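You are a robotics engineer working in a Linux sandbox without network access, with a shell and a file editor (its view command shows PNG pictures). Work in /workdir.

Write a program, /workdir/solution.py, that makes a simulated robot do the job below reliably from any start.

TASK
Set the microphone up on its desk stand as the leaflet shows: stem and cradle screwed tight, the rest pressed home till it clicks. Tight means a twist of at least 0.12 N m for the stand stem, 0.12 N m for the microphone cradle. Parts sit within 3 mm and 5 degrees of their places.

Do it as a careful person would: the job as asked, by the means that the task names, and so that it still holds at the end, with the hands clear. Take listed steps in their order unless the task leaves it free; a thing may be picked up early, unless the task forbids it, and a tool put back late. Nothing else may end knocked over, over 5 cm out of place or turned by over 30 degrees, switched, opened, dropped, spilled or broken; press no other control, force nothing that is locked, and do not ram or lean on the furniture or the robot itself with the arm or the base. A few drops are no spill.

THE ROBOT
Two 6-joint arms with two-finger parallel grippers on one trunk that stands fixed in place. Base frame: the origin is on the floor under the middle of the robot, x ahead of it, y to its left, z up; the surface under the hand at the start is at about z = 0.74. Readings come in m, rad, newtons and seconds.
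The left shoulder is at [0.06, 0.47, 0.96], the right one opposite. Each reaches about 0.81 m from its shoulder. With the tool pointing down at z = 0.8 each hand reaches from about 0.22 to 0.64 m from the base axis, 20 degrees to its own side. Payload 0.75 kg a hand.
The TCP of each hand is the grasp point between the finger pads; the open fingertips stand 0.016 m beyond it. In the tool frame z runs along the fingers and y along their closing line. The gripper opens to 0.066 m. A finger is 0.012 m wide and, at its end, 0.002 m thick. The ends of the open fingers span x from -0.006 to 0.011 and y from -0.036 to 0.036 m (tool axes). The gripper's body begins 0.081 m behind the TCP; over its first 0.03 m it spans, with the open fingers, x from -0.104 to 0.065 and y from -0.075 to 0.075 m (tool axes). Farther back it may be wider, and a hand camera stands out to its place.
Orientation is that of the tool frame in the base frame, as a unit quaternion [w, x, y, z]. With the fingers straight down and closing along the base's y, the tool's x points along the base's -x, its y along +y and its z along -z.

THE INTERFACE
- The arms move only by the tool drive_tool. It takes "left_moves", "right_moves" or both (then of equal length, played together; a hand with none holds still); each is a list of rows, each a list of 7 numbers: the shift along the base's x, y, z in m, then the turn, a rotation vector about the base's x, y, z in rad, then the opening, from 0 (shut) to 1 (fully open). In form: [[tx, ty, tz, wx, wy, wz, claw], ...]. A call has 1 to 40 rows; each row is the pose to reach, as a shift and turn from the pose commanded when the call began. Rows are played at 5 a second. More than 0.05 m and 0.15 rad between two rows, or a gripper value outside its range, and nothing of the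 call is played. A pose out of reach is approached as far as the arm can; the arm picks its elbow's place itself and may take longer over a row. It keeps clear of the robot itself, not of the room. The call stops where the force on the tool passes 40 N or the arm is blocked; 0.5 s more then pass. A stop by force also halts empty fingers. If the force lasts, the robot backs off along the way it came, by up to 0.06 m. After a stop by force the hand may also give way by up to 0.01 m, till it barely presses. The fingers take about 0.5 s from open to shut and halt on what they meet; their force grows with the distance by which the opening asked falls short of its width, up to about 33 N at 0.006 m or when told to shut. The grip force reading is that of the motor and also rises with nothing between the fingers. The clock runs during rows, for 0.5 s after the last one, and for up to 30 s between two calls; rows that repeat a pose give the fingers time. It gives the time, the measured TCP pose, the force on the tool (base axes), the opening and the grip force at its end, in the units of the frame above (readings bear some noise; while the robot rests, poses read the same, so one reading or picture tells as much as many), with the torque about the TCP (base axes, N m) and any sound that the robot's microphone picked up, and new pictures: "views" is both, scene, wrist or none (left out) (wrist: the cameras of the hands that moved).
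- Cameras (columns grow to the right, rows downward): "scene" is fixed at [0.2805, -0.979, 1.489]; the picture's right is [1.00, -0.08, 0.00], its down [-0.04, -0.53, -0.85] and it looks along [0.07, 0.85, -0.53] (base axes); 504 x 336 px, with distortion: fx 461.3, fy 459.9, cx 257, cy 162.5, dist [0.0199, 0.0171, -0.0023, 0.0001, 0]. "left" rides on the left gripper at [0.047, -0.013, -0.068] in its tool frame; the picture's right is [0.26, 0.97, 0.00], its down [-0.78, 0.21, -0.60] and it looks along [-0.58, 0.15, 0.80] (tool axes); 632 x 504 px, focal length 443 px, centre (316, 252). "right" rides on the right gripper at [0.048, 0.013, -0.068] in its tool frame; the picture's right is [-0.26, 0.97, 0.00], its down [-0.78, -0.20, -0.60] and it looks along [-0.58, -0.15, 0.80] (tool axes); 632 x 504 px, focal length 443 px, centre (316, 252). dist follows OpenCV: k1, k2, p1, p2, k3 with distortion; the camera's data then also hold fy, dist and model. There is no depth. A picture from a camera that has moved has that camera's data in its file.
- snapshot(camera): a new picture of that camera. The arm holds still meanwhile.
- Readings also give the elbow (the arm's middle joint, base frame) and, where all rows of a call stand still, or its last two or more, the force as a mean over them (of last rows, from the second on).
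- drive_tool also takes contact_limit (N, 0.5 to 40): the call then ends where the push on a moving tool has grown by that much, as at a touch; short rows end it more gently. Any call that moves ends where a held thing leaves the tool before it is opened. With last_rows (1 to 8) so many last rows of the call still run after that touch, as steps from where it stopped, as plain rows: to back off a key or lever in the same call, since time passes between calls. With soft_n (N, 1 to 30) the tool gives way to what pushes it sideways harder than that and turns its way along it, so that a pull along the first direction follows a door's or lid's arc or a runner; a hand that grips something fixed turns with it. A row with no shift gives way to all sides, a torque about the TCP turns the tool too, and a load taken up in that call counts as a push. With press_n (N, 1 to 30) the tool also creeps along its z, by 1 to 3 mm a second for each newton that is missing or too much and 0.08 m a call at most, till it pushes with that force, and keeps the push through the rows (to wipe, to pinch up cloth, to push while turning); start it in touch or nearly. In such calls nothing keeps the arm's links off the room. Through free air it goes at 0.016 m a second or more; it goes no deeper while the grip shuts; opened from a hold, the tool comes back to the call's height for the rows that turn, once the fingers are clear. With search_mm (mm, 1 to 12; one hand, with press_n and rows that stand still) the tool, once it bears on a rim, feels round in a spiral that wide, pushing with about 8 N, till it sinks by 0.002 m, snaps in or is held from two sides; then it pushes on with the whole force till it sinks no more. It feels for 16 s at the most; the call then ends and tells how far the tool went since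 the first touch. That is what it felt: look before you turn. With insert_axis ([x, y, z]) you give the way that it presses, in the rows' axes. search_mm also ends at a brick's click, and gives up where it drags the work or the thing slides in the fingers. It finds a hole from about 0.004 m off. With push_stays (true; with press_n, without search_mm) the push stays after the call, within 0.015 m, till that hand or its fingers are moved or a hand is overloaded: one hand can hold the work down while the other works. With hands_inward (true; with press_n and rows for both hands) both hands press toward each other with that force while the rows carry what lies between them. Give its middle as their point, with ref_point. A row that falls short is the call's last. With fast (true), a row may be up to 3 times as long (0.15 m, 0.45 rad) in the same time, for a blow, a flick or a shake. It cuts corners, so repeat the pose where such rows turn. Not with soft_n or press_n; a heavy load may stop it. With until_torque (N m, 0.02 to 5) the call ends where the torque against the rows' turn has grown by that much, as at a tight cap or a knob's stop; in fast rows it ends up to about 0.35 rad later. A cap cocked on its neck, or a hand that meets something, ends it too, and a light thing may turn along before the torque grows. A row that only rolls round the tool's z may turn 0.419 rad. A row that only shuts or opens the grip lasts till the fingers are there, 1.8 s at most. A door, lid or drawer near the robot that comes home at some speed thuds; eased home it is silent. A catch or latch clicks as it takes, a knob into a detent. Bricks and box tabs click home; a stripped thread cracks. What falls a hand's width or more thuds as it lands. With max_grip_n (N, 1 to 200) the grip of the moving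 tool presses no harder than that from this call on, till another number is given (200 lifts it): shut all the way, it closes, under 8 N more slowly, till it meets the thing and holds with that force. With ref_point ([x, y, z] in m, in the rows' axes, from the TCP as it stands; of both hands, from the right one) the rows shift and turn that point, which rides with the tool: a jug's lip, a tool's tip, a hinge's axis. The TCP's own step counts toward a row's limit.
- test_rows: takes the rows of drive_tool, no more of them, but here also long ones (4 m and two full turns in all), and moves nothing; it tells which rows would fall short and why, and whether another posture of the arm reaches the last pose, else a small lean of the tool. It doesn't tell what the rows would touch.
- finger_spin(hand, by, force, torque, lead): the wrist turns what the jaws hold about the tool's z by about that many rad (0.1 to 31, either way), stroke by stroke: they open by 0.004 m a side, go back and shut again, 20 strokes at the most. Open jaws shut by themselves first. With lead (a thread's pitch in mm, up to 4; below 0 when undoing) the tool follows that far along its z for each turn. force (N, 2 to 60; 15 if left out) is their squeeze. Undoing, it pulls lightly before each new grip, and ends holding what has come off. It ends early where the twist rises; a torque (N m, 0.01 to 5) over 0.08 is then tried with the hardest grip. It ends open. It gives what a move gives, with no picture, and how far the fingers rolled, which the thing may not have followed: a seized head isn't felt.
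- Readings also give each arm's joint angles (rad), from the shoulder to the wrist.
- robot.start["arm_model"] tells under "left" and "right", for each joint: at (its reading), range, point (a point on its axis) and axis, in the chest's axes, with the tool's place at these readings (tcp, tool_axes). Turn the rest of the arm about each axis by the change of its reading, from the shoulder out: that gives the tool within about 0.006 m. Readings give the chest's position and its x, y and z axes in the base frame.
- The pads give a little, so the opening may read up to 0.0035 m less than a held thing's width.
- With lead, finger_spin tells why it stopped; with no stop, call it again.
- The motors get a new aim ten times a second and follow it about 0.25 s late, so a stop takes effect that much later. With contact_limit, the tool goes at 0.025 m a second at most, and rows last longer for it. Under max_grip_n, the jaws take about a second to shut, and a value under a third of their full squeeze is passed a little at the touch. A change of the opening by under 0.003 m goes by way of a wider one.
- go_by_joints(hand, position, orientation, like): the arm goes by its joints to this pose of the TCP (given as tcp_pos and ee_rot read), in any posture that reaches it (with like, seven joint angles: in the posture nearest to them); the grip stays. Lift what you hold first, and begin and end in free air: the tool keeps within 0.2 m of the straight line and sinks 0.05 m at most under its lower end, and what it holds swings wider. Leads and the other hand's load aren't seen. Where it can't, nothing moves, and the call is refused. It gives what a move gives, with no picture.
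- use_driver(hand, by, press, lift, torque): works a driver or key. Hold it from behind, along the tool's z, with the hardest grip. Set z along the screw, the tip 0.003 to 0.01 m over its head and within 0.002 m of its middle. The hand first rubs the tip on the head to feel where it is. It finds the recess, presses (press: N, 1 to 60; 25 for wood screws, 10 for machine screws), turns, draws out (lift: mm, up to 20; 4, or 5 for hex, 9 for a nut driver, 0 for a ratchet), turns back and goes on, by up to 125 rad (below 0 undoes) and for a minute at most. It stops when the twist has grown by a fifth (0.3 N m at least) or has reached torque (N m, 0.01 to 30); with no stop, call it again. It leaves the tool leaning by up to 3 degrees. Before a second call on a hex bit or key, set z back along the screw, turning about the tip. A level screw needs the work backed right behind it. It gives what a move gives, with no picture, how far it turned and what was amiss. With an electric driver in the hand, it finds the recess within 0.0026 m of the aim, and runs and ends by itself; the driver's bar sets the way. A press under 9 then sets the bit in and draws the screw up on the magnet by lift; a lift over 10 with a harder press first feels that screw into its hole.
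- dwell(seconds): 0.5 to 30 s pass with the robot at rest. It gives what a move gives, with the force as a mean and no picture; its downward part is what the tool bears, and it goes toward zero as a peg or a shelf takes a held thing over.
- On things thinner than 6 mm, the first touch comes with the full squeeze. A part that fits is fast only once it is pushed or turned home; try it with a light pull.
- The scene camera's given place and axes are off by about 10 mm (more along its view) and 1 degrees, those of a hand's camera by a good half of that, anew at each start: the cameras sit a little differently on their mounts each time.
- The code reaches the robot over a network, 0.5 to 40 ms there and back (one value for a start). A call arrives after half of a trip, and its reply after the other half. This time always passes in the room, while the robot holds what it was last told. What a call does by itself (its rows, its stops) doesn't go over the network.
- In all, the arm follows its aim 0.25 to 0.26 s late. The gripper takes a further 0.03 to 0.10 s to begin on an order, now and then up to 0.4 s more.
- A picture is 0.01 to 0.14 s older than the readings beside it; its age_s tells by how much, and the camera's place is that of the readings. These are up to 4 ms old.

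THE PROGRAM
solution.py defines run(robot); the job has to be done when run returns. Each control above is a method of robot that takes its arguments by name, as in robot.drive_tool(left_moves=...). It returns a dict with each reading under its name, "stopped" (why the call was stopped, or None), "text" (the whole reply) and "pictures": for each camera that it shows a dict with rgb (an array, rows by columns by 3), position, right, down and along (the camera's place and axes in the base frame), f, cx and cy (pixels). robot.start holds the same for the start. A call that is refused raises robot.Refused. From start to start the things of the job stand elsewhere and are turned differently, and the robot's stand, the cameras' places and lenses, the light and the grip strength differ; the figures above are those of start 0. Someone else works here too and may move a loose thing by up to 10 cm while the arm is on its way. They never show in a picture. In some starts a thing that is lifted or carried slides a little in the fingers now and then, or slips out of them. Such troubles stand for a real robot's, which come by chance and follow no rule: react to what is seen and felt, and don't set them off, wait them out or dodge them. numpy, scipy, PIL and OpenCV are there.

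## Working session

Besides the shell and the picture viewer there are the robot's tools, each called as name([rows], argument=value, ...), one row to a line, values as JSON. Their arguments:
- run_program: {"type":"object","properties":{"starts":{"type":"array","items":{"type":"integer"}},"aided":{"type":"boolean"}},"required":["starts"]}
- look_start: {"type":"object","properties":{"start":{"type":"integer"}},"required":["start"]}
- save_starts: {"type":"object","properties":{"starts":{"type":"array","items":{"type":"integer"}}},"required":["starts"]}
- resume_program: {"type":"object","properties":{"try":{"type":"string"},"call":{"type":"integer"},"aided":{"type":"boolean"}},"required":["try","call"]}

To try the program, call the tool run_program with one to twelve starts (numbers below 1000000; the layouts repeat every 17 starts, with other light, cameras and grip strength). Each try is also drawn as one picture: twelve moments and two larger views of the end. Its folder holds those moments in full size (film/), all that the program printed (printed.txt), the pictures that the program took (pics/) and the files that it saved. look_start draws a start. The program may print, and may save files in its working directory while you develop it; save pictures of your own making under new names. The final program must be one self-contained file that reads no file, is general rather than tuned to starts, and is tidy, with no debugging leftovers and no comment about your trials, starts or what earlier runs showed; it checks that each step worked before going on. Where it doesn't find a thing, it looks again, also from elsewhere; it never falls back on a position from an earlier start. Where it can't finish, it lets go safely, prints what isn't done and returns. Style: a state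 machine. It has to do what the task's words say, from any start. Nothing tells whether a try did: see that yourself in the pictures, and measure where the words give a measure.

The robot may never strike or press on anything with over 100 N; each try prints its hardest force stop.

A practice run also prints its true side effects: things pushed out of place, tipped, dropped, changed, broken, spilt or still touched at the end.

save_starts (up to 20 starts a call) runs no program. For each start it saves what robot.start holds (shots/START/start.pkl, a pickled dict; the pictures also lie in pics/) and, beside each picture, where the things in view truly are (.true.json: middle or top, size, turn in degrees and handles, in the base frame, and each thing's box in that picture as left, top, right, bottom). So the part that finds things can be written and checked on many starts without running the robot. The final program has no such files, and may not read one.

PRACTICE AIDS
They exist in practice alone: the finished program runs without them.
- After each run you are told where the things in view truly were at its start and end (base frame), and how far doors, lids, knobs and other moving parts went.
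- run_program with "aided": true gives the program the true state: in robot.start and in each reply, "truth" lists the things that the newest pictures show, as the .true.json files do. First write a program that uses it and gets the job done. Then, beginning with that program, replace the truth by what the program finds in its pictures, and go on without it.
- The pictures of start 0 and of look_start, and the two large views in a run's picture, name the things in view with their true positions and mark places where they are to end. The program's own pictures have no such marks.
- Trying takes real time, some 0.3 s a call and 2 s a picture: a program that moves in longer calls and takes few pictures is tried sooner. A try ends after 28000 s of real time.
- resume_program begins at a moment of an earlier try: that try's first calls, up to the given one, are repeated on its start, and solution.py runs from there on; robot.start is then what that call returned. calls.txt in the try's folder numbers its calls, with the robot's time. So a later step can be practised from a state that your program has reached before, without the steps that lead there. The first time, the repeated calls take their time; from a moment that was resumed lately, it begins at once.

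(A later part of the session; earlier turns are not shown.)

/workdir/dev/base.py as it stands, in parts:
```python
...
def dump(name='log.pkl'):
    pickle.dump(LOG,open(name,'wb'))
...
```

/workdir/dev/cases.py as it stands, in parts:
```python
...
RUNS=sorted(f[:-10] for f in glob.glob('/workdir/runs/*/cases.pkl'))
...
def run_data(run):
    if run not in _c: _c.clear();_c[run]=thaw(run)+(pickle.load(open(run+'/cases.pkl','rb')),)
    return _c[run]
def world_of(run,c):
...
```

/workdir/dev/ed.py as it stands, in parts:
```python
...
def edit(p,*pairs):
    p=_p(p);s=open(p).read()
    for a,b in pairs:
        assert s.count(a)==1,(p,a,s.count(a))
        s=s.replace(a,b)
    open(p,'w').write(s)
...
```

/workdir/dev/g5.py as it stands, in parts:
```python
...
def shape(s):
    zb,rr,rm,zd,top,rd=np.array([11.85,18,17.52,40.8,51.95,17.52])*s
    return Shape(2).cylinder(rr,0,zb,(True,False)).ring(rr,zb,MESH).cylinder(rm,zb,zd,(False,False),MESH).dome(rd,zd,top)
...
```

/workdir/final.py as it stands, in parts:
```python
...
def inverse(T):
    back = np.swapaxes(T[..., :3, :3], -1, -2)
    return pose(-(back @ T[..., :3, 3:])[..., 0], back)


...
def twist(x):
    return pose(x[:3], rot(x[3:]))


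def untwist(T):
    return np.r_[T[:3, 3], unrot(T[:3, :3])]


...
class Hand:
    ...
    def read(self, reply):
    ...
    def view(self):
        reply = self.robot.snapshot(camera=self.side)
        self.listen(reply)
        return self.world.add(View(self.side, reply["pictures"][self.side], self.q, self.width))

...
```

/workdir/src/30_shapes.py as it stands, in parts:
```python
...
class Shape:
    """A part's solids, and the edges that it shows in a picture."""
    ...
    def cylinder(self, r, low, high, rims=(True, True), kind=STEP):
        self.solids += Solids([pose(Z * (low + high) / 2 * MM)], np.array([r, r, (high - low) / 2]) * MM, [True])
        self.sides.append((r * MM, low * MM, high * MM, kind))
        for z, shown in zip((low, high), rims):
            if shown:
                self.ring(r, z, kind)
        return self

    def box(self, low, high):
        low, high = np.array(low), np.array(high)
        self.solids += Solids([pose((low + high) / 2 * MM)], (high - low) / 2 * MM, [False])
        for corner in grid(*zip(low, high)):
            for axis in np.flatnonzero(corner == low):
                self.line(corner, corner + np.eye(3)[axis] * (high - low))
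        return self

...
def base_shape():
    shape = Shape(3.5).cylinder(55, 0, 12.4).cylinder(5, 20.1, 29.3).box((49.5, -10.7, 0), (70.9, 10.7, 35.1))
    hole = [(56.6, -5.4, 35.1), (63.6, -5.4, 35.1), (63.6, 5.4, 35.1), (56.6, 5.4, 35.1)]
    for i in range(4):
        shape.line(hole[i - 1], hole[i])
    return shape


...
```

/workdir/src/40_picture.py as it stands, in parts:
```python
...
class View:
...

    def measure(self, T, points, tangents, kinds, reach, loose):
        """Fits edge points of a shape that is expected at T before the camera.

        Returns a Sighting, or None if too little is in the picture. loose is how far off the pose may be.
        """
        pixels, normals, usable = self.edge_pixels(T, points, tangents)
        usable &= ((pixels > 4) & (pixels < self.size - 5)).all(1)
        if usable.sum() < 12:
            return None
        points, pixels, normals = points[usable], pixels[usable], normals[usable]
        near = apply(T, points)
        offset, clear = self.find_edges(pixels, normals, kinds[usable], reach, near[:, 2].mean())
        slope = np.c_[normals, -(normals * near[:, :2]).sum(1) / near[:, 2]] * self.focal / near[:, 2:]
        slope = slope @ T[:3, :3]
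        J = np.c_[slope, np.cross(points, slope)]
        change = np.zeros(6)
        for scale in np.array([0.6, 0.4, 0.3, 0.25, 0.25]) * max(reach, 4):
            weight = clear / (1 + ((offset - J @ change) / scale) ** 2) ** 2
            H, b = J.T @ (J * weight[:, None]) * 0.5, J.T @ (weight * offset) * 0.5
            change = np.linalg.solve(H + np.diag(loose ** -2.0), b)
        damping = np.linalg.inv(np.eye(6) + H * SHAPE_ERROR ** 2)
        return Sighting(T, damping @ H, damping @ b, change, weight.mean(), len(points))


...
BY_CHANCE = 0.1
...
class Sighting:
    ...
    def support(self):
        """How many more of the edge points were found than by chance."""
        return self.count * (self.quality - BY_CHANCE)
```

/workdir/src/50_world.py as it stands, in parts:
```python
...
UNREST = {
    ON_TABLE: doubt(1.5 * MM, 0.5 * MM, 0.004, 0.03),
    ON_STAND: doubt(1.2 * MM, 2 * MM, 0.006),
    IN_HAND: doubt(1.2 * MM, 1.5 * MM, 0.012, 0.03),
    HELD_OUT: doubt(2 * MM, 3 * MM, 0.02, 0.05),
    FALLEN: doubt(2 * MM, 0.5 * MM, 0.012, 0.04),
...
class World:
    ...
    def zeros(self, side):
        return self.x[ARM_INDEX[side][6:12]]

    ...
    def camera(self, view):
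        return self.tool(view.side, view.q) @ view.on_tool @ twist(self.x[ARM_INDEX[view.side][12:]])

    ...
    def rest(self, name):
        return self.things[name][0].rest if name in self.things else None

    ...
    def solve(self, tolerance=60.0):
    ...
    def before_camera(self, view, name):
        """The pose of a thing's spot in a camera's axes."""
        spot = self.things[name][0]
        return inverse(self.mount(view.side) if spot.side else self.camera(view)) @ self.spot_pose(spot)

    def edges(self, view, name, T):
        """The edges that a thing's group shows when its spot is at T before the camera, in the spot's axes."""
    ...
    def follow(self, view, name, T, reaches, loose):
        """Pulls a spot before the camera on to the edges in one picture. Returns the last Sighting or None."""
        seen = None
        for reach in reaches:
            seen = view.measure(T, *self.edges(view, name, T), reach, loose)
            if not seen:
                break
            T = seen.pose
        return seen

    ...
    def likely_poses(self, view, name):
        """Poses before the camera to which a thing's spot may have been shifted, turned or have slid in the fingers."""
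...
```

```bash
cd /workdir && cat src/80_job*; cat dev/harness.py
```

```text
# ---------------------------------------------------------------- the job

LOOSE, ENTERED, FAST, CHECKED = "not put on", "put on but not fast", "fast but not checked", "done"
STIFF_TWIST, TIGHT_TWIST, AMPLE_TWIST = 0.09, 0.19, 0.33
MOST_TROUBLES = 12


class Job:
    """The state machine. Each state is a method that returns the next state; the last returns None."""

    def __init__(self, robot):
        self.robot, self.world = robot, World()
        self.room = Room(self.world)
        self.hands = {side: Hand(robot, side, self.world, self.room) for side in ("right", "left")}
        for side, hand in self.hands.items():
            self.world.add(View(side, robot.start["pictures"][side], hand.q, hand.width))
        self.scout = Scout(self.world, self.room, self.hands)
        self.planner = Planner(self.world, self.room, self.hands)
        self.stage = dict.fromkeys(PARTS, LOOSE)
        self.name = self.hand = self.lie = self.missing = None
        self.stiff, self.troubles_in_hand, self.silent_presses = False, 0, 0
        self.troubles = dict.fromkeys([None, *PARTS], 0)

    def run(self):
        state = self.survey
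        while state:
            try:
                state = state()
            except Exception as trouble:
                print("Trouble:", trouble)
                self.missing = getattr(trouble, "missing", self.missing)
                self.troubles[self.name] += getattr(trouble, "weight", 1)
                state = self.recover if self.troubles[self.name] < 2 * MOST_TROUBLES else self.finish

    # ---- helpers

    @property
    def part(self):
        return PARTS[self.name]

    @property
    def opening(self):
        """How far the fingers open to let go of the held part."""
        return min(FULL_OPENING, self.hand.width + 0.031)

    def seat(self):
        return self.world.where("base") @ self.part.seat

    def off_seat(self, q=None):
        """The part's pose in the axes of its seat; if it is held, also for another posture of the arm."""
        T, side = self.world.where(self.name), self.world.held_by(self.name)
        if side:
            T = self.world.tool(side, self.hands[side].q if q is None else q) @ T
        return inverse(self.seat()) @ T

    def is_on(self, highest=None):
        """Whether the part is over its seat, and past the rim or else not over a given height."""
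        *across, height = self.off_seat()[:3, 3]
        highest = highest or (self.part.entry + self.part.inside) / 2 - 0.3 * MM
        return np.hypot(*across) < 3.5 * MM and -4 * MM < height < highest

    def over_seat(self, height):
        """The pose that the held part is to have at a height over its seat."""
        return self.seat() @ pose(height * Z) @ self.lie

    def aim(self, height):
        return self.over_seat(height) @ inverse(self.world.where(self.name))

    def reach_for(self, hand, name, hold, opening, distance=BACK_OFF):
        """Brings the open fingers round a thing, looking at it from close by first."""
        hand.grip(opening)
        hand.travel(hand.joints(hand.eased(standing_off(self.world.where(name) @ hold, distance)), np.zeros(6)))
        self.scout.glance(hand, name)
        hand.move(hand.eased(backed(self.world.where(name) @ hold, distance / 2)))
        hand.settle(self.world.where(name) @ hold, PAD, within=2 * MM)

    def close_on(self, hand, name, hold):
        """Looks once more, centres the fingers and grips."""
        self.scout.glance(hand, name)
        hand.settle(self.world.where(name) @ hold, PAD)
        hand.grip(0)
        if not -0.0045 < hand.width - width_in(name, hold) < 0.002:
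            raise Trouble(f"the fingers did not close on the {name}")

    def line_up(self, offset):
        """Brings the held part to just over the rim, at an offset from the middle."""
        self.lie[:3, 3] = offset
        for _ in range(3):
            self.hand.settle(self.aim(self.part.entry + 4 * MM), self.world.where(self.name)[:3, 3], 0.8 * MM, 0.004)
            self.scout.glance(self.hand, self.name, "base")
            if np.linalg.norm((self.off_seat()[:3, 3] - offset)[:2]) < 1.2 * MM:
                break

    def take_over(self, hand):
        """Notes that the part now goes with the hand."""
        self.hand, self.troubles_in_hand, hand.clicked = hand, 0, False
        self.world.put(self.name, inverse(hand.tool) @ self.world.where(self.name), IN_HAND, hand.side)

    def let_go(self):
        """Leaves the part on the stand."""
        hand, height = self.hand, np.clip(self.off_seat()[2, 3], 0, self.part.entry)
        hand.push(0.5)
        self.world.put(self.name, self.seat() @ pose(height * Z, self.lie[:3, :3]), ON_STAND)
        hand.grip(self.opening)
        hand.back_off(BACK_OFF)

    def set_down(self):
        """Lowers the held part on to a free spot of the table till it bears, and leaves it there."""
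        world, hand = self.world, self.scout.use(self.hand)
        T = self.planner.put_down(hand, self.name)
        hand.travel(hand.joints(shifted(T, SET_DOWN_FROM * Z) @ inverse(world.where(self.name)), np.zeros(6)))
        world.refit(hand.view(), self.name)
        hand.clicked = False
        hand.lower(shifted(T, -0.015 * Z), 3)
        hand.push(0.5)
        world.put(self.name, shifted(T, (hand.tool @ world.where(self.name) - T)[:3, 3] * [1, 1, 0]),
                  ON_TABLE if lean_of(T) < 0.1 else FALLEN, spread=2)
        hand.grip(hand.width + GAP)
        hand.back_off(BACK_OFF)

    # ---- states

    def survey(self):
        self.scout.survey()
        return self.choose

    def choose(self):
        """Picks the next step from what is done and what is in hand."""
        self.name = next((name for name, stage in self.stage.items() if stage != CHECKED), None)
        if not self.name or self.troubles[self.name] > MOST_TROUBLES:
            return self.finish
        if self.world.lost:
            return self.find
        if self.world.held_by(self.name):
            return self.carry if self.troubles_in_hand < 3 else self.put_down
        stage = self.stage[self.name]
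        if stage == FAST:
            return self.check
        if self.part.turning_height and self.planner.upright_ease(self.world.where("base")) < 0.2 * (stage == LOOSE):
            return self.draw_base_near
        return self.screw if stage == ENTERED and self.part.turning_height else self.pick

    def find(self):
        for name in sorted(self.world.lost, key=lambda name: name != "base"):
            self.scout.find(name)
        if self.world.rest(self.name) != ON_STAND:
            self.stage[self.name] = LOOSE
        elif self.stage[self.name] == LOOSE and self.is_on():
            self.stage[self.name] = ENTERED
        return self.choose

    def draw_base_near(self):
        """Slides the base a little, so that an upright hand reaches over it."""
        world, shift = self.world, self.planner.base_shift()
        hand, hold = self.planner.drag(shift)
        opening = width_in("base", hold) + GAP
        self.reach_for(self.scout.use(hand), "base", hold, opening)
        self.close_on(hand, "base", hold)
        start = hand.tool
        hand.settle(shifted(start, shift), step=0.004, within=1.5 * MM)
        for name in ["base"] + [self.name] * (world.rest(self.name) == ON_STAND):
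            world.renew(name, hand.tool @ inverse(start) @ world.where(name))
        hand.grip(opening)
        hand.back_off(BACK_OFF)
        self.scout.glance(hand, "base")
        return self.choose

    def pick(self):
        hand, hold = self.planner.pick(self.name)
        opening = opening_for(self.name, hold, lean_of(self.world.where(self.name)) > 0.5)
        self.reach_for(self.scout.use(hand), self.name, hold, opening)
        self.close_on(hand, self.name, hold)
        self.take_over(hand)
        if self.stage[self.name] == ENTERED:
            self.lie = pose(R=spin(2, yaw_of(self.off_seat())))
            return self.press
        hand.move(shifted(hand.tool, LIFT * Z), step=0.006)
        self.scout.glance(hand, self.name)
        return self.carry

    def put_down(self):
        """Puts the part down in order to take it up in a better way."""
        self.troubles[self.name] += 1
        self.set_down()
        return self.choose

    def hand_over(self):
        giver, opening = self.hand, self.opening
        taker = next(hand for hand in self.hands.values() if hand is not giver)
        if not (plan := self.planner.hand_over(giver, taker, self.name)):
            return self.put_down
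        posture, hold = plan
        giver.travel(posture)
        self.scout.glance(giver, self.name)
        held = self.world.things[self.name]
        self.world.put(self.name, giver.tool @ self.world.where(self.name), HELD_OUT)
        try:
            self.reach_for(taker, self.name, hold, opening_for(self.name, hold))
            self.close_on(taker, self.name, hold)
        except Exception as trouble:
            self.world.things[self.name] = held
            raise Trouble(f"the {self.name} was not handed over: {trouble}")
        giver.grip(opening)
        self.take_over(taker)
        giver.back_off(BACK_OFF)
        self.scout.glance(taker, self.name)
        self.troubles[self.name] += 1
        return self.choose

    def carry(self):
        """Brings the held part over its partner."""
        hand, part = self.hand, self.part
        self.lie = self.planner.place(hand, self.name)
        if self.lie is None:
            return self.hand_over if self.name == "shield" else self.put_down
        mouth = apply(self.seat(), grid([-0.012, 0.012], [-0.012, 0.012], part.entry + np.array([-0.02, -0.01, 0])))
        self.scout.peek(self.scout.use(hand), self.aim(part.entry + HOVER), "base", mouth)
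        hand.travel(hand.joints(self.aim(part.entry + HOVER)))
        self.scout.glance(hand, self.name, "base")
        return self.enter

    def enter(self):
        """Lowers the held part past its partner's rim, and tries again close by where it meets the rim."""
        hand, part, misses = self.hand, self.part, []
        hand.clicked = False
        for _ in range(12):
            if self.planner.place(hand, self.name) is None:
                raise Trouble(f"the {self.name} has slid in the fingers")
            self.line_up(likeliest_hole([self.off_seat(q)[:3, 3] for q in misses]))
            misses += hand.lower(self.over_seat(part.inside - 2 * MM), 5)[:1]
            self.scout.glance(hand, self.name, "base")
            if self.is_on():
                self.stage[self.name], self.lie[:2, 3] = ENTERED, self.off_seat()[:2, 3] / 2
                return self.start_thread if part.turning_height else self.press
            hand.move(shifted(hand.tool, max(0.004, part.entry + 0.004 - self.off_seat()[2, 3]) * Z))
        raise Trouble(f"the {self.name} does not go on")

    def start_thread(self):
        """Gives the part its first bit of a turn, so that it stays on when let go."""
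        hand, turns = self.hand, pose(R=spin(2, -0.07 * np.arange(9)))
        tools = self.over_seat(self.off_seat()[2, 3]) @ turns @ inverse(self.world.where(self.name))
        passed = backed(tools), backed(tools, BACK_OFF / 2)
        good = self.planner.rate(hand, tools, passed, self.opening, (self.name,)) > 0.15
        count = max(1, np.argmin(np.r_[good & within_range(hand.joints(tools)), False]))
        hand.follow(hand.joints(tools[:count]), 4)
        self.lie, self.stiff = self.lie @ turns[count - 1], False
        self.let_go()
        return self.choose

    def screw(self):
        """Turns the part down stroke by stroke with an upright hand, till it is tight."""
        stroke = self.planner.stroke(self.name)
        if not stroke:
            return self.draw_base_near
        hand, first, last, way_in = stroke
        width = SHAPES[self.name].width(self.part.turning_height)
        opening = min(width + GAP, FULL_OPENING)

        def hold(roll):
            T = self.world.where(self.name)
            q = self.planner.upright_posture(hand, self.name, T) + [0, 0, 0, 0, 0, roll]
            return inverse(T) @ self.world.tool(hand.side, q) @ pose(-1.5 * MM * X)

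        self.reach_for(self.scout.use(hand), self.name, hold(way_in), opening, HIGH_BACK_OFF)
        for _ in range(int(45 / (last - first))):
            hand.roll(first - hand.q[5], 0.3)
            self.scout.glance(hand, self.name, "base")
            if not self.is_on(self.part.entry + 2 * MM):
                raise Missing(self.name)
            hand.settle(self.world.where(self.name) @ hold(first), PAD)
            hand.grip(0)
            if abs(hand.width - width) > 0.0045:
                raise Trouble(f"the fingers did not close on the {self.name}")
            if not self.stiff:
                hand.push(6)
                self.stiff = bool(hand.roll(last - first, 0.1, until_torque=0.1)["stopped"])
            tight = self.stiff and self.tighten(hand, last + 0.1)
            hand.push(0.5)
            hand.grip(opening)
            if tight:
                self.stage[self.name] = FAST
                hand.roll(way_in - hand.q[5], 0.3)
                hand.back_off(HIGH_BACK_OFF)
                return self.check
        raise Trouble(f"the {self.name} does not come tight")

    def tighten(self, hand, last):
        """Twists on in small steps up to the last roll, pressing the base to the table. Returns whether it is tight."""
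        hand.push(10)
        twists = [0, 0]
        while hand.q[5] < last:
            hand.roll(0.05, 0.1, hold=3)
            twists.append(hand.twist)
            if np.mean(twists[-2:]) > AMPLE_TWIST or sum(twist > TIGHT_TWIST for twist in twists) >= 8:
                return True
            if len(twists) > 7 and np.mean(twists[-4:]) < STIFF_TWIST:
                self.stiff = False
                break
        return False

    def press(self):
        """Pushes the part down till it clicks."""
        hand = self.hand
        hand.lower(self.over_seat(-0.008), 20)
        if not hand.clicked:
            self.scout.glance(hand, self.name, "base")
            if not self.is_on():
                self.stage[self.name] = LOOSE
                raise Trouble(f"the {self.name} has missed its place")
        hand.push(6)
        self.let_go()
        self.silent_presses = 0 if hand.clicked else self.silent_presses + 1
        if self.silent_presses % 3:
            raise Trouble(f"the {self.name} did not click")
        self.stage[self.name] = FAST
        return self.check

    def check(self):
        """Looks whether the part sits in its place."""
        self.scout.inspect(self.name)
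        T = self.off_seat()
        if np.linalg.norm(T[:3, 3]) > 2.5 * MM or lean_of(T) > 0.07:
            self.stage[self.name] = ENTERED
            raise Trouble(f"the {self.name} is not in its place")
        self.world.fix(self.name, "base", self.part.seat)
        self.stage[self.name] = CHECKED
        return self.choose

    def recover(self):
        """Gets the hands clear after a failed step and notes what has gone missing."""
        world, name = self.world, self.name
        if name is None:
            return self.survey
        for hand in sorted(self.hands.values(), key=lambda hand: bool(hand.load)):
            if hand.load:
                hand.grip(0)
            if hand.has_dropped:
                place = (hand.tool @ hand.load[1])[:3, 3]
                world.lose(name, np.r_[place[:2], TABLE])
                self.stage[name] = LOOSE
            if not hand.load:
                hand.clear_out()
            elif self.stage[name] == ENTERED:
                self.let_go()
            else:
                self.troubles_in_hand += 1
                hand.withdraw(0.03 * Z)
        doubtful = [self.missing]
        if world.rest(name) != ON_STAND:
            doubtful.append(name)
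        elif self.missing in ("base", name):
            doubtful = ["base", name]
        for thing in doubtful:
            if thing in world.things and not world.held_by(thing):
                world.lose(thing, world.where(thing)[:3, 3])
        self.missing = None
        return self.choose

    def finish(self):
        """Puts down what is still held, takes the hands away and tells how the job stands."""
        for hand in sorted(self.hands.values(), key=lambda hand: not hand.load):
            steps = [self.set_down, hand.lower_load, hand.clear_out] if hand.load else []
            for step in steps + [lambda: self.scout.park(hand)]:
                try:
                    step()
                except Exception as trouble:
                    print("Trouble:", trouble)
        left = [f"the {name} is {stage}" for name, stage in self.stage.items() if stage != CHECKED]
        print("Not done: " + "; ".join(left) + "." if left else "The microphone is set up.")


def run(robot):
    Job(robot).run()


import pickle, time, os, traceback
np.set_printoptions(precision=4, suppress=True, linewidth=170)
VERBOSE=0;LOGF=open('log.txt','w')
NAMES={'stand stem':'stem','microphone body':'body','mesh grille':'grille','microphone cradle':'cradle','stand base':'base','shield holder':'holder','pop shield':'shield'}
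def say(*a): print(*a,file=LOGF,flush=True)
class Spy:
    def __init__(s,robot): s.r=robot;s.start=robot.start;s.Refused=robot.Refused;s.n=0;s.log=[];s.truth={};s.clock=0
    def __getattr__(s,name):
        f=getattr(s.r,name)
        def call(**k):
            r=f(**k);s.n+=1;s.clock=r.get('clock',s.clock)
            for t in r.get('truth') or []: s.truth[NAMES.get(t['name'],t['name'])]=t
            s.log.append((name,k,{a:b for a,b in r.items() if a!='pictures'}))
            if r.get('stopped') or r.get('heard'): say('  !',s.n,r.get('stopped'),r.get('heard'))
            return r
        return call
def overlay(w,v,names):
    im=(255*(v.rgb[...,::-1]/255.)**.7).astype(np.uint8).copy()
    for n in names:
        T=w.before_camera(v,n)
        for u in v.project(apply(T,w.edges(v,n,T)[0])):
            if (abs(u)<2000).all(): cv2.circle(im,tuple((u+.5).astype(int).tolist()),1,(0,255,0),-1)
    return np.ascontiguousarray(im[::-1,::-1])
def instrument(job,spy):
    w=job.world;os.makedirs('ov',exist_ok=True)
    def state(n):
        f=getattr(job,n)
        def g(*a):
            say('==',spy.n,'t%.0f'%spy.clock,n,job.name,job.hand and job.hand.side,*a)
            try: return f(*a)
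            except Trouble as t: say('  TROUBLE',t);raise
            except Exception: print(traceback.format_exc()[-700:]);raise
        setattr(job,n,g)
    for n in 'survey find draw_base_near pick hand_over carry enter start_thread screw press check recover finish put_down give_up'.split():
        if hasattr(job,n): state(n)
    sh=w.shows
    def shows(v,n):
        r=sh(v,n);r and r>.2 and say('  shows',n,len(v),round(r,2),w.where(n)[:3,3].round(3),np.degrees(lean_of(w.where(n))).round());return r
    w.shows=shows
    fit=job.scout.fit
    def fit2(view,*names):
        old={n:w.where(n) for n in names};k=w.views.index(view)
        try: fit(view,*names)
        finally:
            out=[]
            for n in names:
                seen=view.sightings.get(w.things[n][0]);d=untwist(inverse(old[n])@w.where(n))
                out.append('%s %s'%(n,seen and 'q%.2f/%d d%s%s'%(seen.quality,seen.count,(d[:3]*1e3).round(1),np.degrees(d[3:]).round(1)+0)))
                t=spy.truth.get(n)
            if job.name in names and 'base' in names:
                T=job.off_seat();out.append('off%s l%.1f'%((T[:3,3]*1e3).round(1),np.degrees(lean_of(T))))
                t=spy.truth.get(job.name)
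                if t: out.append('T%s %s'%(t['centre'],t.get('tilt')))
            say('  v%d c%d'%(k,spy.n),view.side[0],*out)
            cv2.imwrite('ov/%03d.jpg'%k,overlay(w,view,names))
    job.scout.fit=fit2
    for h in job.hands.values():
        def wrap_(h,n,show):
            f=getattr(h,n)
            def g(*a,**k):
                r=f(*a,**k);s=show(h,a,k)
                if s: say('    ',n,s)
                return r
            setattr(h,n,g)
        wrap_(h,'move',lambda h,a,k:VERBOSE and 'err %s dq %s lead %s'%(((h.tool[:3,3]-a[0][:3,3])*1e3).round(1),((h.q-h.joints(a[0]))*1e3).round(1),((h.lead-h.slack(h.q)[0])*1e3).round(1)))
        wrap_(h,'grip',lambda h,a,k:a[0]==0 and 'w%.4f'%h.width)
        wrap_(h,'roll',lambda h,a,k:a[0]>0 and '%.2f q6 %.2f tw %.3f Fz %.1f'%(a[0],h.q[5],h.twist,h.force[2]))
        wrap_(h,'follow',lambda h,a,k:len(a)>1 and job.name in w.things and a[1] not in(.5,6,10) and 'F%g Fz %.1f off%s'%(a[1],h.force[2],(job.off_seat()[:3,3]*1e3).round(1)))
def run(robot):
    spy=Spy(robot);t=time.process_time();job=Job(spy);instrument(job,spy);w=job.world
    try: MAIN(job,spy)
    except Exception: print(traceback.format_exc()[-900:])
    print(spy.n,'calls, cpu %.0f'%(time.process_time()-t),[s for s in job.stage.values()])
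    V=[dict(side=v.side,q=v.q,width=v.width,on_tool=v.on_tool,rgb=np.asarray(v.rgb).astype(np.uint8),focal=v.focal) for v in w.views]
    pickle.dump(dict(views=V,log=spy.log,x=w.x[:36],things={n:w.where(n) for n in w.things},clutter=job.room.clutter,mounts=w.mounts),open('state.pkl','wb'))
def MAIN(job,spy): job.run()
```

```bash
cd /workdir && cat dev/ep.sh dev/ep.py; echo ------; cat dev/b4.py; echo -----; cat dev/cases.py; echo ----; cat dev/replay.py; echo ----; cat dev/ed.py; ls runs | tail -30
```

```text
export OMP_NUM_THREADS=1 OPENBLAS_NUM_THREADS=1; cd /workdir
python dev/ep.py 0 $1 & python dev/ep.py 1 $1; wait
python - <<'F'
import pickle,numpy as np
o={**pickle.load(open('/tmp/ep0.pkl','rb')),**pickle.load(open('/tmp/ep1.pkl','rb'))}
for part in 'stem cradle body grille shield'.split():
    E=[];bad=[]
    for (r,p),errs in sorted(o.items()):
        if p!=part: continue
        per={}
        for k,n,ok,x,y,z in errs: per[k]=np.hypot(x,y) if ok else 99
        e=list(per.values())[2:];E.append([np.sqrt(np.mean(np.square(e))),max(e)])
        if max(e)>1.5: bad.append('%s:%.1f/%.1f'%(r[1:3]+r[-3:].replace('t',''),*E[-1]))
    E=np.array(E);print(part,len(E),'mean rms %.2f mean max %.2f'%tuple(E.mean(0)),*bad)
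F
# belief error at the posture in which a part really went in: ep.py half [patchfile]
exec(open('/workdir/dev/cases.py').read())
if len(sys.argv)>2: exec(open(sys.argv[2]).read())
out={}
for run in RUNS[int(sys.argv[1])::2]:
    V,d,C=run_data(run)
    for part in PARTS:
        idx=[i for i,c in enumerate(C) if c['part']==part and c['state'] in('enter','carry')]
        if not idx or (run[-11:],part) in(('042_start27','shield'),('042_start27','stem'),('042_start28','body')): continue
        last=idx[-1];first=last
        while C[first-1]['part']==part and C[first-1]['state'] in('enter','carry'): first-=1
        if C[first-1]['spots'][C[first-1]['things'][C[first-1]['name']][0]][3]: first-=1
        w,v=world_of(run,C[first]);side=w.held_by(part);qin=V[C[last]['k']].q;errs=[]
        for c in C[first:last+1]:
            if V[c['k']] is not v:
                v=V[c['k']];v.sightings,v.block={},None;w.add(v)
            ok=w.refit(v,c['name'])
            T=inverse(w.where('base')@PARTS[part].seat)@w.tool(side,qin)@w.where(part)
            errs.append((c['k'],c['name'],ok,*(T[:3,3]*1e3)))
        out[run[-11:],part]=errs
pickle.dump(out,open('/tmp/ep%s.pkl'%sys.argv[1],'wb'))
------
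exec(open('/workdir/dev/cases.py').read())
from collections import defaultdict
part=int(sys.argv[1]);TT=defaultdict(list);R={}
for run in RUNS[part::2]:
    V,d,C=run_data(run)
    for i,c in enumerate(C):
        w,v=world_of(run,c);n=c['name'];A=w.before_camera(v,n);t=time.time();ok=w.refit(v,n);TT[n].append(time.time()-t);B=w.before_camera(v,n)
        s=v.sightings.get(w.things[n][0]);R[run,i]=(ok,B,s and s.quality)
        e=untwist(inverse(c['seen'])@B);f=untwist(inverse(A)@B)
        if n not in('base','shield'): e[5]=0
        if ok!=c['ok'] or abs(e[:3]).max()>.003 or abs(e[3:]).max()>.05:
            print(run[-11:],'v%d'%c['k'],n,c['state'],c['ok'],ok,s and 'q%.2f/%d'%(s.quality,s.count),'new',(f[:3]*1e3).round(0),np.degrees(f[3:]).round(0),'old',(untwist(inverse(A)@c['seen'])[:3]*1e3).round(0))
print({n:round(np.mean(x),2) for n,x in TT.items()});pickle.dump(R,open('/tmp/ref%d.pkl'%part,'wb'))
-----
exec(open('/workdir/dev/lib.py').read())
RUNS=sorted(f[:-10] for f in glob.glob('/workdir/runs/*/cases.pkl'))
_c={}
def run_data(run):
    if run not in _c: _c.clear();_c[run]=thaw(run)+(pickle.load(open(run+'/cases.pkl','rb')),)
    return _c[run]
def world_of(run,c):
    V,d,_=run_data(run);w=World();w.x=c['x'].copy();w.mounts=d['mounts'];w.spread=np.ones(36)*1e-5;x0=w.x.copy();spots={}
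    for i,(guess,x,rest,side) in c['spots'].items():
        spots[i]=Spot(guess,len(w.x)+np.arange(6),rest,side);w.x=np.r_[w.x,x];w.spread=np.r_[w.spread,UNREST[rest]]
    w.things={n:(spots[i],o) for n,(i,o) in c['things'].items()};x0=np.r_[x0,w.x[36:]]
    def solve(tolerance=60.):
        c=np.r_[x0,np.zeros(len(w.x)-len(x0))]
        H,g=np.diag(w.spread**-2),-(w.x-c)/w.spread**2
        for view in w.views:
            if not view.block or np.abs(w.x[view.block[0]]-view.block[3]).max()>.001: view.block=w.linearise(view,tolerance)
            index,block,pull,at=view.block;H[np.ix_(index,index)]+=block;g[index]+=pull-block@(w.x[index]-at)
        w.x=w.x+np.linalg.solve(H,g)
    w.solve=solve;v=V[c['k']];v.sightings,v.block={},None
    for o in V: 
        if o is not v: o.maps={}
    w.add(v);return w,v
def ov(w,v,names,sc=1,gamma=.7):
    im=cv2.resize((255*(v.rgb[...,::-1]/255.)**gamma).astype(np.uint8),None,fx=sc,fy=sc,interpolation=cv2.INTER_CUBIC)
    for n in names:
        T=w.before_camera(v,n)
        for u in v.project(apply(T,w.edges(v,n,T)[0])):
            if (abs(u)<2000).all(): cv2.circle(im,tuple(((u+.5)*sc).astype(int).tolist()),1,(0,255,0),-1)
    return np.ascontiguousarray(im[::-1,::-1])
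----
# replays a recorded run with its own program; dumps the world before each refit
import sys,pickle,glob,copy,os,io,contextlib,numpy as np
def replay(run):
    src=open(run+'/solution.py').read();src=src[:src.index('import pickle, time, os')]
    G={'__name__':'m'};exec(src,G);d=pickle.load(open(run+'/state.pkl','rb'));V=d['views']
    shots=[v for v in V];calls=iter(d['log']);st={'k':0,'n':0}
    def shot(v):
        T=G['chain'](v['side'],v['q'])[0]@v['on_tool']
        return dict(rgb=v['rgb'],position=T[:3,3],right=T[:3,0],down=T[:3,1],along=T[:3,2],f=v['focal'],cx=316,cy=252)
    class Done(BaseException): pass
    class R:
        start={}
        Refused=KeyError
        def __getattr__(s,name):
            def f(**k):
                try: n,kk,r=next(calls)
                except StopIteration: raise Done
                st['n']+=1
                if n!=name: print('diverged',st['n'],n,name,file=sys.stderr);raise Done
                r=dict(r)
                if name=='snapshot': r['pictures']={k['camera']:shot(V[len(job.world.views)])}
                return r
            return f
    for v in V[:2]:
        s=v['side'];T=G['chain'](s,v['q'])[0];t=G['unrot'](T[:3,:3]);a=np.linalg.norm(t)
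        R.start.update({s+'_joint angles':np.insert(v['q']*G['JOINT_SIGN'][s],2,0),s+'_tcp_pos':T[:3,3],s+'_ee_rot':np.r_[np.cos(a/2),np.sin(a/2)*t/a],s+'_gripper_width':v['width'],s+'_wrist_force':np.zeros(3),s+'_wrist_torque':np.zeros(3)})
        R.start.setdefault('pictures',{})[s]=shot(v)
    job=G['Job'](R());w=job.world;cases=[];refit=w.refit
    def state(): 
        f=sys._getframe()
        while f.f_back.f_code.co_name!='run': f=f.f_back
        return f.f_code.co_name
    def refit2(view,name):
        spots={id(s):s for s,_ in w.things.values()}
        c=dict(k=w.views.index(view),call=st['n'],name=name,state=state(),part=job.name,x=w.x[:36].copy(),things={n:(id(s),o) for n,(s,o) in w.things.items()},
               spots={i:(s.guess,w.x[s.index].copy(),s.rest,s.side) for i,s in spots.items()},q={s:h.q for s,h in job.hands.items()})
        c['ok']=refit(view,name);c['after']=w.where(name);c['seen']=w.before_camera(view,name);cases.append(c);return c['ok']
    w.refit=refit2
    try:
        with contextlib.redirect_stdout(io.StringIO()): job.run()
    except Done: pass
    pickle.dump(cases,open(run+'/cases.pkl','wb'));print(run,st['n'],len(d['log']),len(cases))
for pat in sys.argv[1:]:
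    for run in sorted(glob.glob('/workdir/runs/%s'%pat)): replay(run)
----
def _p(p): return p if p[0]=='/' else '/workdir/'+(p if '/' in p else 'src/'+p)
def edit(p,*pairs):
    p=_p(p);s=open(p).read()
    for a,b in pairs:
        assert s.count(a)==1,(p,a,s.count(a))
        s=s.replace(a,b)
    open(p,'w').write(s)
def between(p,a,b):
    s=open(_p(p)).read();i=s.index(a);return s[i:s.index(b,i) if b else None]
def swap(p,a,b,new): edit(p,(between(p,a,b),new))
036_start0
036_start11
036_start2
037_start17
037_start18
037_start19
037_start20
038_start17
039_start18
040_start0
040_start1
040_start4
040_start5
041_start12
041_start2
041_start9
042_start21
042_start22
042_start23
042_start24
042_start25
042_start26
042_start27
042_start28
043_start23
043_start27
043_start28
043_start29
043_start30
043_start31
```

```bash
cd /workdir && cat dev/lib.py; cat dev/c1.py; cat dev/b5.py; cat dev/stat.py
```

```text
import glob,pickle,time,sys,json
exec(''.join(open(f).read()+'\n' for f in sorted(glob.glob('/workdir/src/[0-7]*.py'))))
np.set_printoptions(precision=4, suppress=True, linewidth=170)
NAMES={'stand stem':'stem','microphone body':'body','mesh grille':'grille','microphone cradle':'cradle','stand base':'base','shield holder':'holder','pop shield':'shield'}
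def fused(side,r):
    q=np.delete(r[side+'_joint angles'],2)*JOINT_SIGN[side];T=chain(side,q)[0];W=np.array([3.]*3+[1.]*3)
    e=np.r_[r[side+'_tcp_pos']-T[:3,3],unrot(from_quaternion(r[side+'_ee_rot'])@T[:3,:3].T)];J=jacobian(side,q)*W[:,None]
    return q+np.linalg.solve(J.T@J+np.eye(6),J.T@(W*e))
def load(run):
    V=[]
    for r in pickle.load(open(run+'/log.pkl','rb')):
        for c,p in (r.get('pictures') or {}).items():
            if c=='scene': continue
            st=r.get('_last',r);v=View(c,p,fused(c,st),st[c+'_gripper_width']);v.truth=r.get('truth');V.append(v)
    return V
def true_poses(things):
    P={}
    for t in things:
        n=NAMES.get(t['name'])
        if not n: continue
        R=rot([0,0,np.radians(t['yaw'])]);p=np.array([*t['centre'][:2],0.74])
        if n=='base': p-=R@[0.008,0,0]
        P[n]=pose(p,R)
    return P
def shot_truth(s):
    P={}
    for f in glob.glob('/workdir/shots/%d/pics/*.true.json'%(s%17)):
        j=json.load(open(f));P.update(true_poses(j if isinstance(j,list) else j['things']))
    return P
def draw(w,v,names=None,sc=1,up=True):
    im=cv2.resize((255*(v.rgb[...,::-1]/255.)**.7).astype(np.uint8),None,fx=sc,fy=sc,interpolation=cv2.INTER_CUBIC);m=w.mount(v.side)
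    for n in names or w.things:
        if w.held_by(n) not in(None,v.side): continue
        T=w.before_camera(v,n);eye=inverse(T)[:3,3];p,t,k=SHAPES[n].outline(eye);h=SHAPES[n].solids.hides(eye,p)|fingers_hide(v.width,m[:3,3],apply(m@T,p))
        for u in v.project(apply(T,p[~h])):
            if (abs(u)<2000).all(): cv2.circle(im,tuple(((u+.5)*sc).astype(int).tolist()),0 if sc<2 else 1,(0,255,0),-1)
    return np.ascontiguousarray(im[::-1,::-1]) if up else im
def tile(ims,cols,out,sc=1):
    ims=ims+[0*ims[0]]*(-len(ims)%cols)
    cv2.imwrite(out,cv2.resize(np.vstack([np.hstack(ims[i:i+cols]) for i in range(0,len(ims),cols)]),None,fx=sc,fy=sc,interpolation=cv2.INTER_AREA))
def thaw(run):
    d=pickle.load(open(run+'/state.pkl','rb'));V=[]
    for r in d['views']:
        v=View.__new__(View);v.__dict__.update(r);v.size=np.array([632,504]);v.centre=np.array([315.5,251.5]);v.sightings,v.block,v.maps={},None,{};v.open_pixels=np.ones((504,632),bool);V.append(v)
    return V,d
exec(open('/workdir/dev/cases.py').read())
run='/workdir/runs/'+sys.argv[1];V,d,C=run_data(run);c=[c for c in C if c['k']==int(sys.argv[2]) and c['name']==sys.argv[3]][0];name=c['name']
w,v=world_of(run,c);E=w.before_camera(v,name);loose=UNREST[w.rest(name)]
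print('camera in spot',inverse(E)[:3,3])
def show(s):
    e=untwist(inverse(E)@s.pose);print('q%.2f/%d sup %.1f'%(s.quality,s.count,s.support),(e[:3]*1e3).round(1),np.degrees(e[3:]).round(1),'sd',(np.sqrt(np.diag(np.linalg.inv(s.H+np.diag((loose*10)**-2.))))*[1e3,1e3,1e3,57,57,57]).round(2))
s0=w.follow(v,name,E,(7,5,3),loose);show(s0);print()
R=sorted(filter(None,(w.follow(v,name,T,(12,7),loose) for T in w.likely_poses(v,name))),key=lambda s:-s.support)
F=[w.follow(v,name,s.pose,(7,5,3),loose) for s in R[:6]]
for s in F: show(s)
def pic(T):
    sc=3;im=cv2.resize((255*(v.rgb[...,::-1]/255.)**.6).astype(np.uint8),None,fx=sc,fy=sc,interpolation=cv2.INTER_CUBIC);U=v.project(apply(T,w.edges(v,name,T)[0]))
    for u in U:
        if (abs(u)<2000).all(): cv2.circle(im,tuple(((u+.5)*sc).astype(int).tolist()),2,(0,255,0),-1)
    return im[::-1,::-1]
y0,y1,x0,x1=[int(a)*3 for a in sys.argv[4:8]]
cv2.imwrite('/tmp/a.jpg',np.vstack([pic(T)[y0:y1,x0:x1] for T in (E,s0.pose,F[0].pose)]))
exec(open('/workdir/dev/cases.py').read())
ims=[]
for a in sys.argv[3:]:
    run,k,*n=a.split(':');run='/workdir/runs/'+run;V,d,C=run_data(run);c=[c for c in C if c['k']==int(k) and (not n or c['name']==n[0])][0]
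    w,v=world_of(run,c);w.refit(v,c['name']);im=ov(w,v,[c['name']]);cv2.putText(im,a,(5,20),0,.7,(0,255,0),2);ims.append(im)
tile(ims,int(sys.argv[1]),'/tmp/a.jpg',float(sys.argv[2]))
import re,glob,sys
for pat in sys.argv[2:]:
  for f in sorted(glob.glob('/workdir/runs/%s*/log.txt'%pat)):
    L=open(f).read().split('\n== ')
    for b in L:
        h=b.split('\n')[0].split()
        if len(h)>3 and h[2]=='enter' and h[3] in sys.argv[1].split(','):
            seq=[];prev=None
            for l in b.split('\n')[1:]:
                m=re.search(r'off\[([^\]]*)\]',l)
                if not m: continue
                o=[float(x) for x in m.group(1).split()]
                if 'follow' in l: prev=o
                elif prev: seq.append('(%.1f %.1f %.1f)'%tuple(o));prev=None
            print(f.split('/')[-2][:12],h[3],h[4][0],*seq)
```

```bash
cd /workdir && python - <<'F'
exec(open('/workdir/dev/ed.py').read())
edit('30_shapes.py',("""    shape = Shape(3.5).cylinder(55, 0, 12.4).cylinder(5, 20.1, 29.3).box((49.5, -10.7, 0), (70.9, 10.7, 35.1))
""","""    shape = Shape(3.5).cylinder(55, 0, 12.4).box((49.5, -10.7, 0), (70.9, 10.7, 35.1))
    shape.cylinder(5.1, 20, 28, (True, False)).cylinder(4.2, 28, 29.9, (False, True))
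"""))
edit('40_picture.py',("""    def measure(self, T, points, tangents, kinds, reach, loose):
        \"\"\"Fits edge points of a shape that is expected at T before the camera.

        Returns a Sighting, or None if too little is in the picture. loose is how far off the pose may be.
        \"\"\"
""","""    def measure(self, T, points, tangents, kinds, reach, loose, home=np.zeros(6)):
        \"\"\"Fits edge points of a shape that is expected at T before the camera.

        Returns a Sighting, or None if too little is in the picture. The pose may be about as far as
        loose from T @ twist(home).
        \"\"\"
"""),("""            change = np.linalg.solve(H + np.diag(loose ** -2.0), b)
""","""            change = np.linalg.solve(H + np.diag(loose ** -2.0), b + home / loose ** 2)
"""),("""        return self.count * (self.quality - BY_CHANCE)
""","""        return self.count * (self.quality - BY_CHANCE)

    def surprise(self, expected, loose):
        \"\"\"The squared number of standard deviations from a pose that is known to within loose.\"\"\"
        off = self.best - untwist(inverse(self.T) @ expected)
        return off @ self.H @ np.linalg.solve(np.eye(6) + loose[:, None] ** 2 * self.H, off)
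"""))
edit('50_world.py',("""        seen = None
        for reach in reaches:
            seen = view.measure(T, *self.edges(view, name, T), reach, loose)
""","""        seen, start = None, T
        for reach in reaches:
            seen = view.measure(T, *self.edges(view, name, T), reach, loose, untwist(inverse(T) @ start))
"""))
F
cat > dev/d1.py <<'F'
# all candidates of each recorded refit
exec(open('/workdir/dev/cases.py').read())
out={}
for run in RUNS[int(sys.argv[1])::2]:
    V,d,C=run_data(run)
    for i,c in enumerate(C):
        w,v=world_of(run,c);n=c['name'];E=w.before_camera(v,n);rest=w.rest(n);loose=UNREST[rest]
        near=[s for s in (w.follow(v,n,E,(7,5,3),loose),w.follow(v,n,E,(12,7,5,3),loose)) if s]
        R=sorted(filter(None,(w.follow(v,n,T,(12,7),loose) for T in w.likely_poses(v,n))),key=lambda s:-s.support)[:6]
        F=[s for s in (w.follow(v,n,s.pose,(7,5,3),loose) for s in R) if s]
        out[run[-11:],c['k'],n,c['state'],rest]=[(s.support,s.quality,s.count,s.surprise(E,loose),untwist(inverse(E)@s.pose)) for s in near+F],len(near)
pickle.dump(out,open('/tmp/d1_%s.pkl'%sys.argv[1],'wb'))
F
export OMP_NUM_THREADS=1 OPENBLAS_NUM_THREADS=1; time (python dev/d1.py 0 & python dev/d1.py 1; wait)
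```

```text
real	6m53.728s
user	12m43.275s
sys	0m1.761s
```

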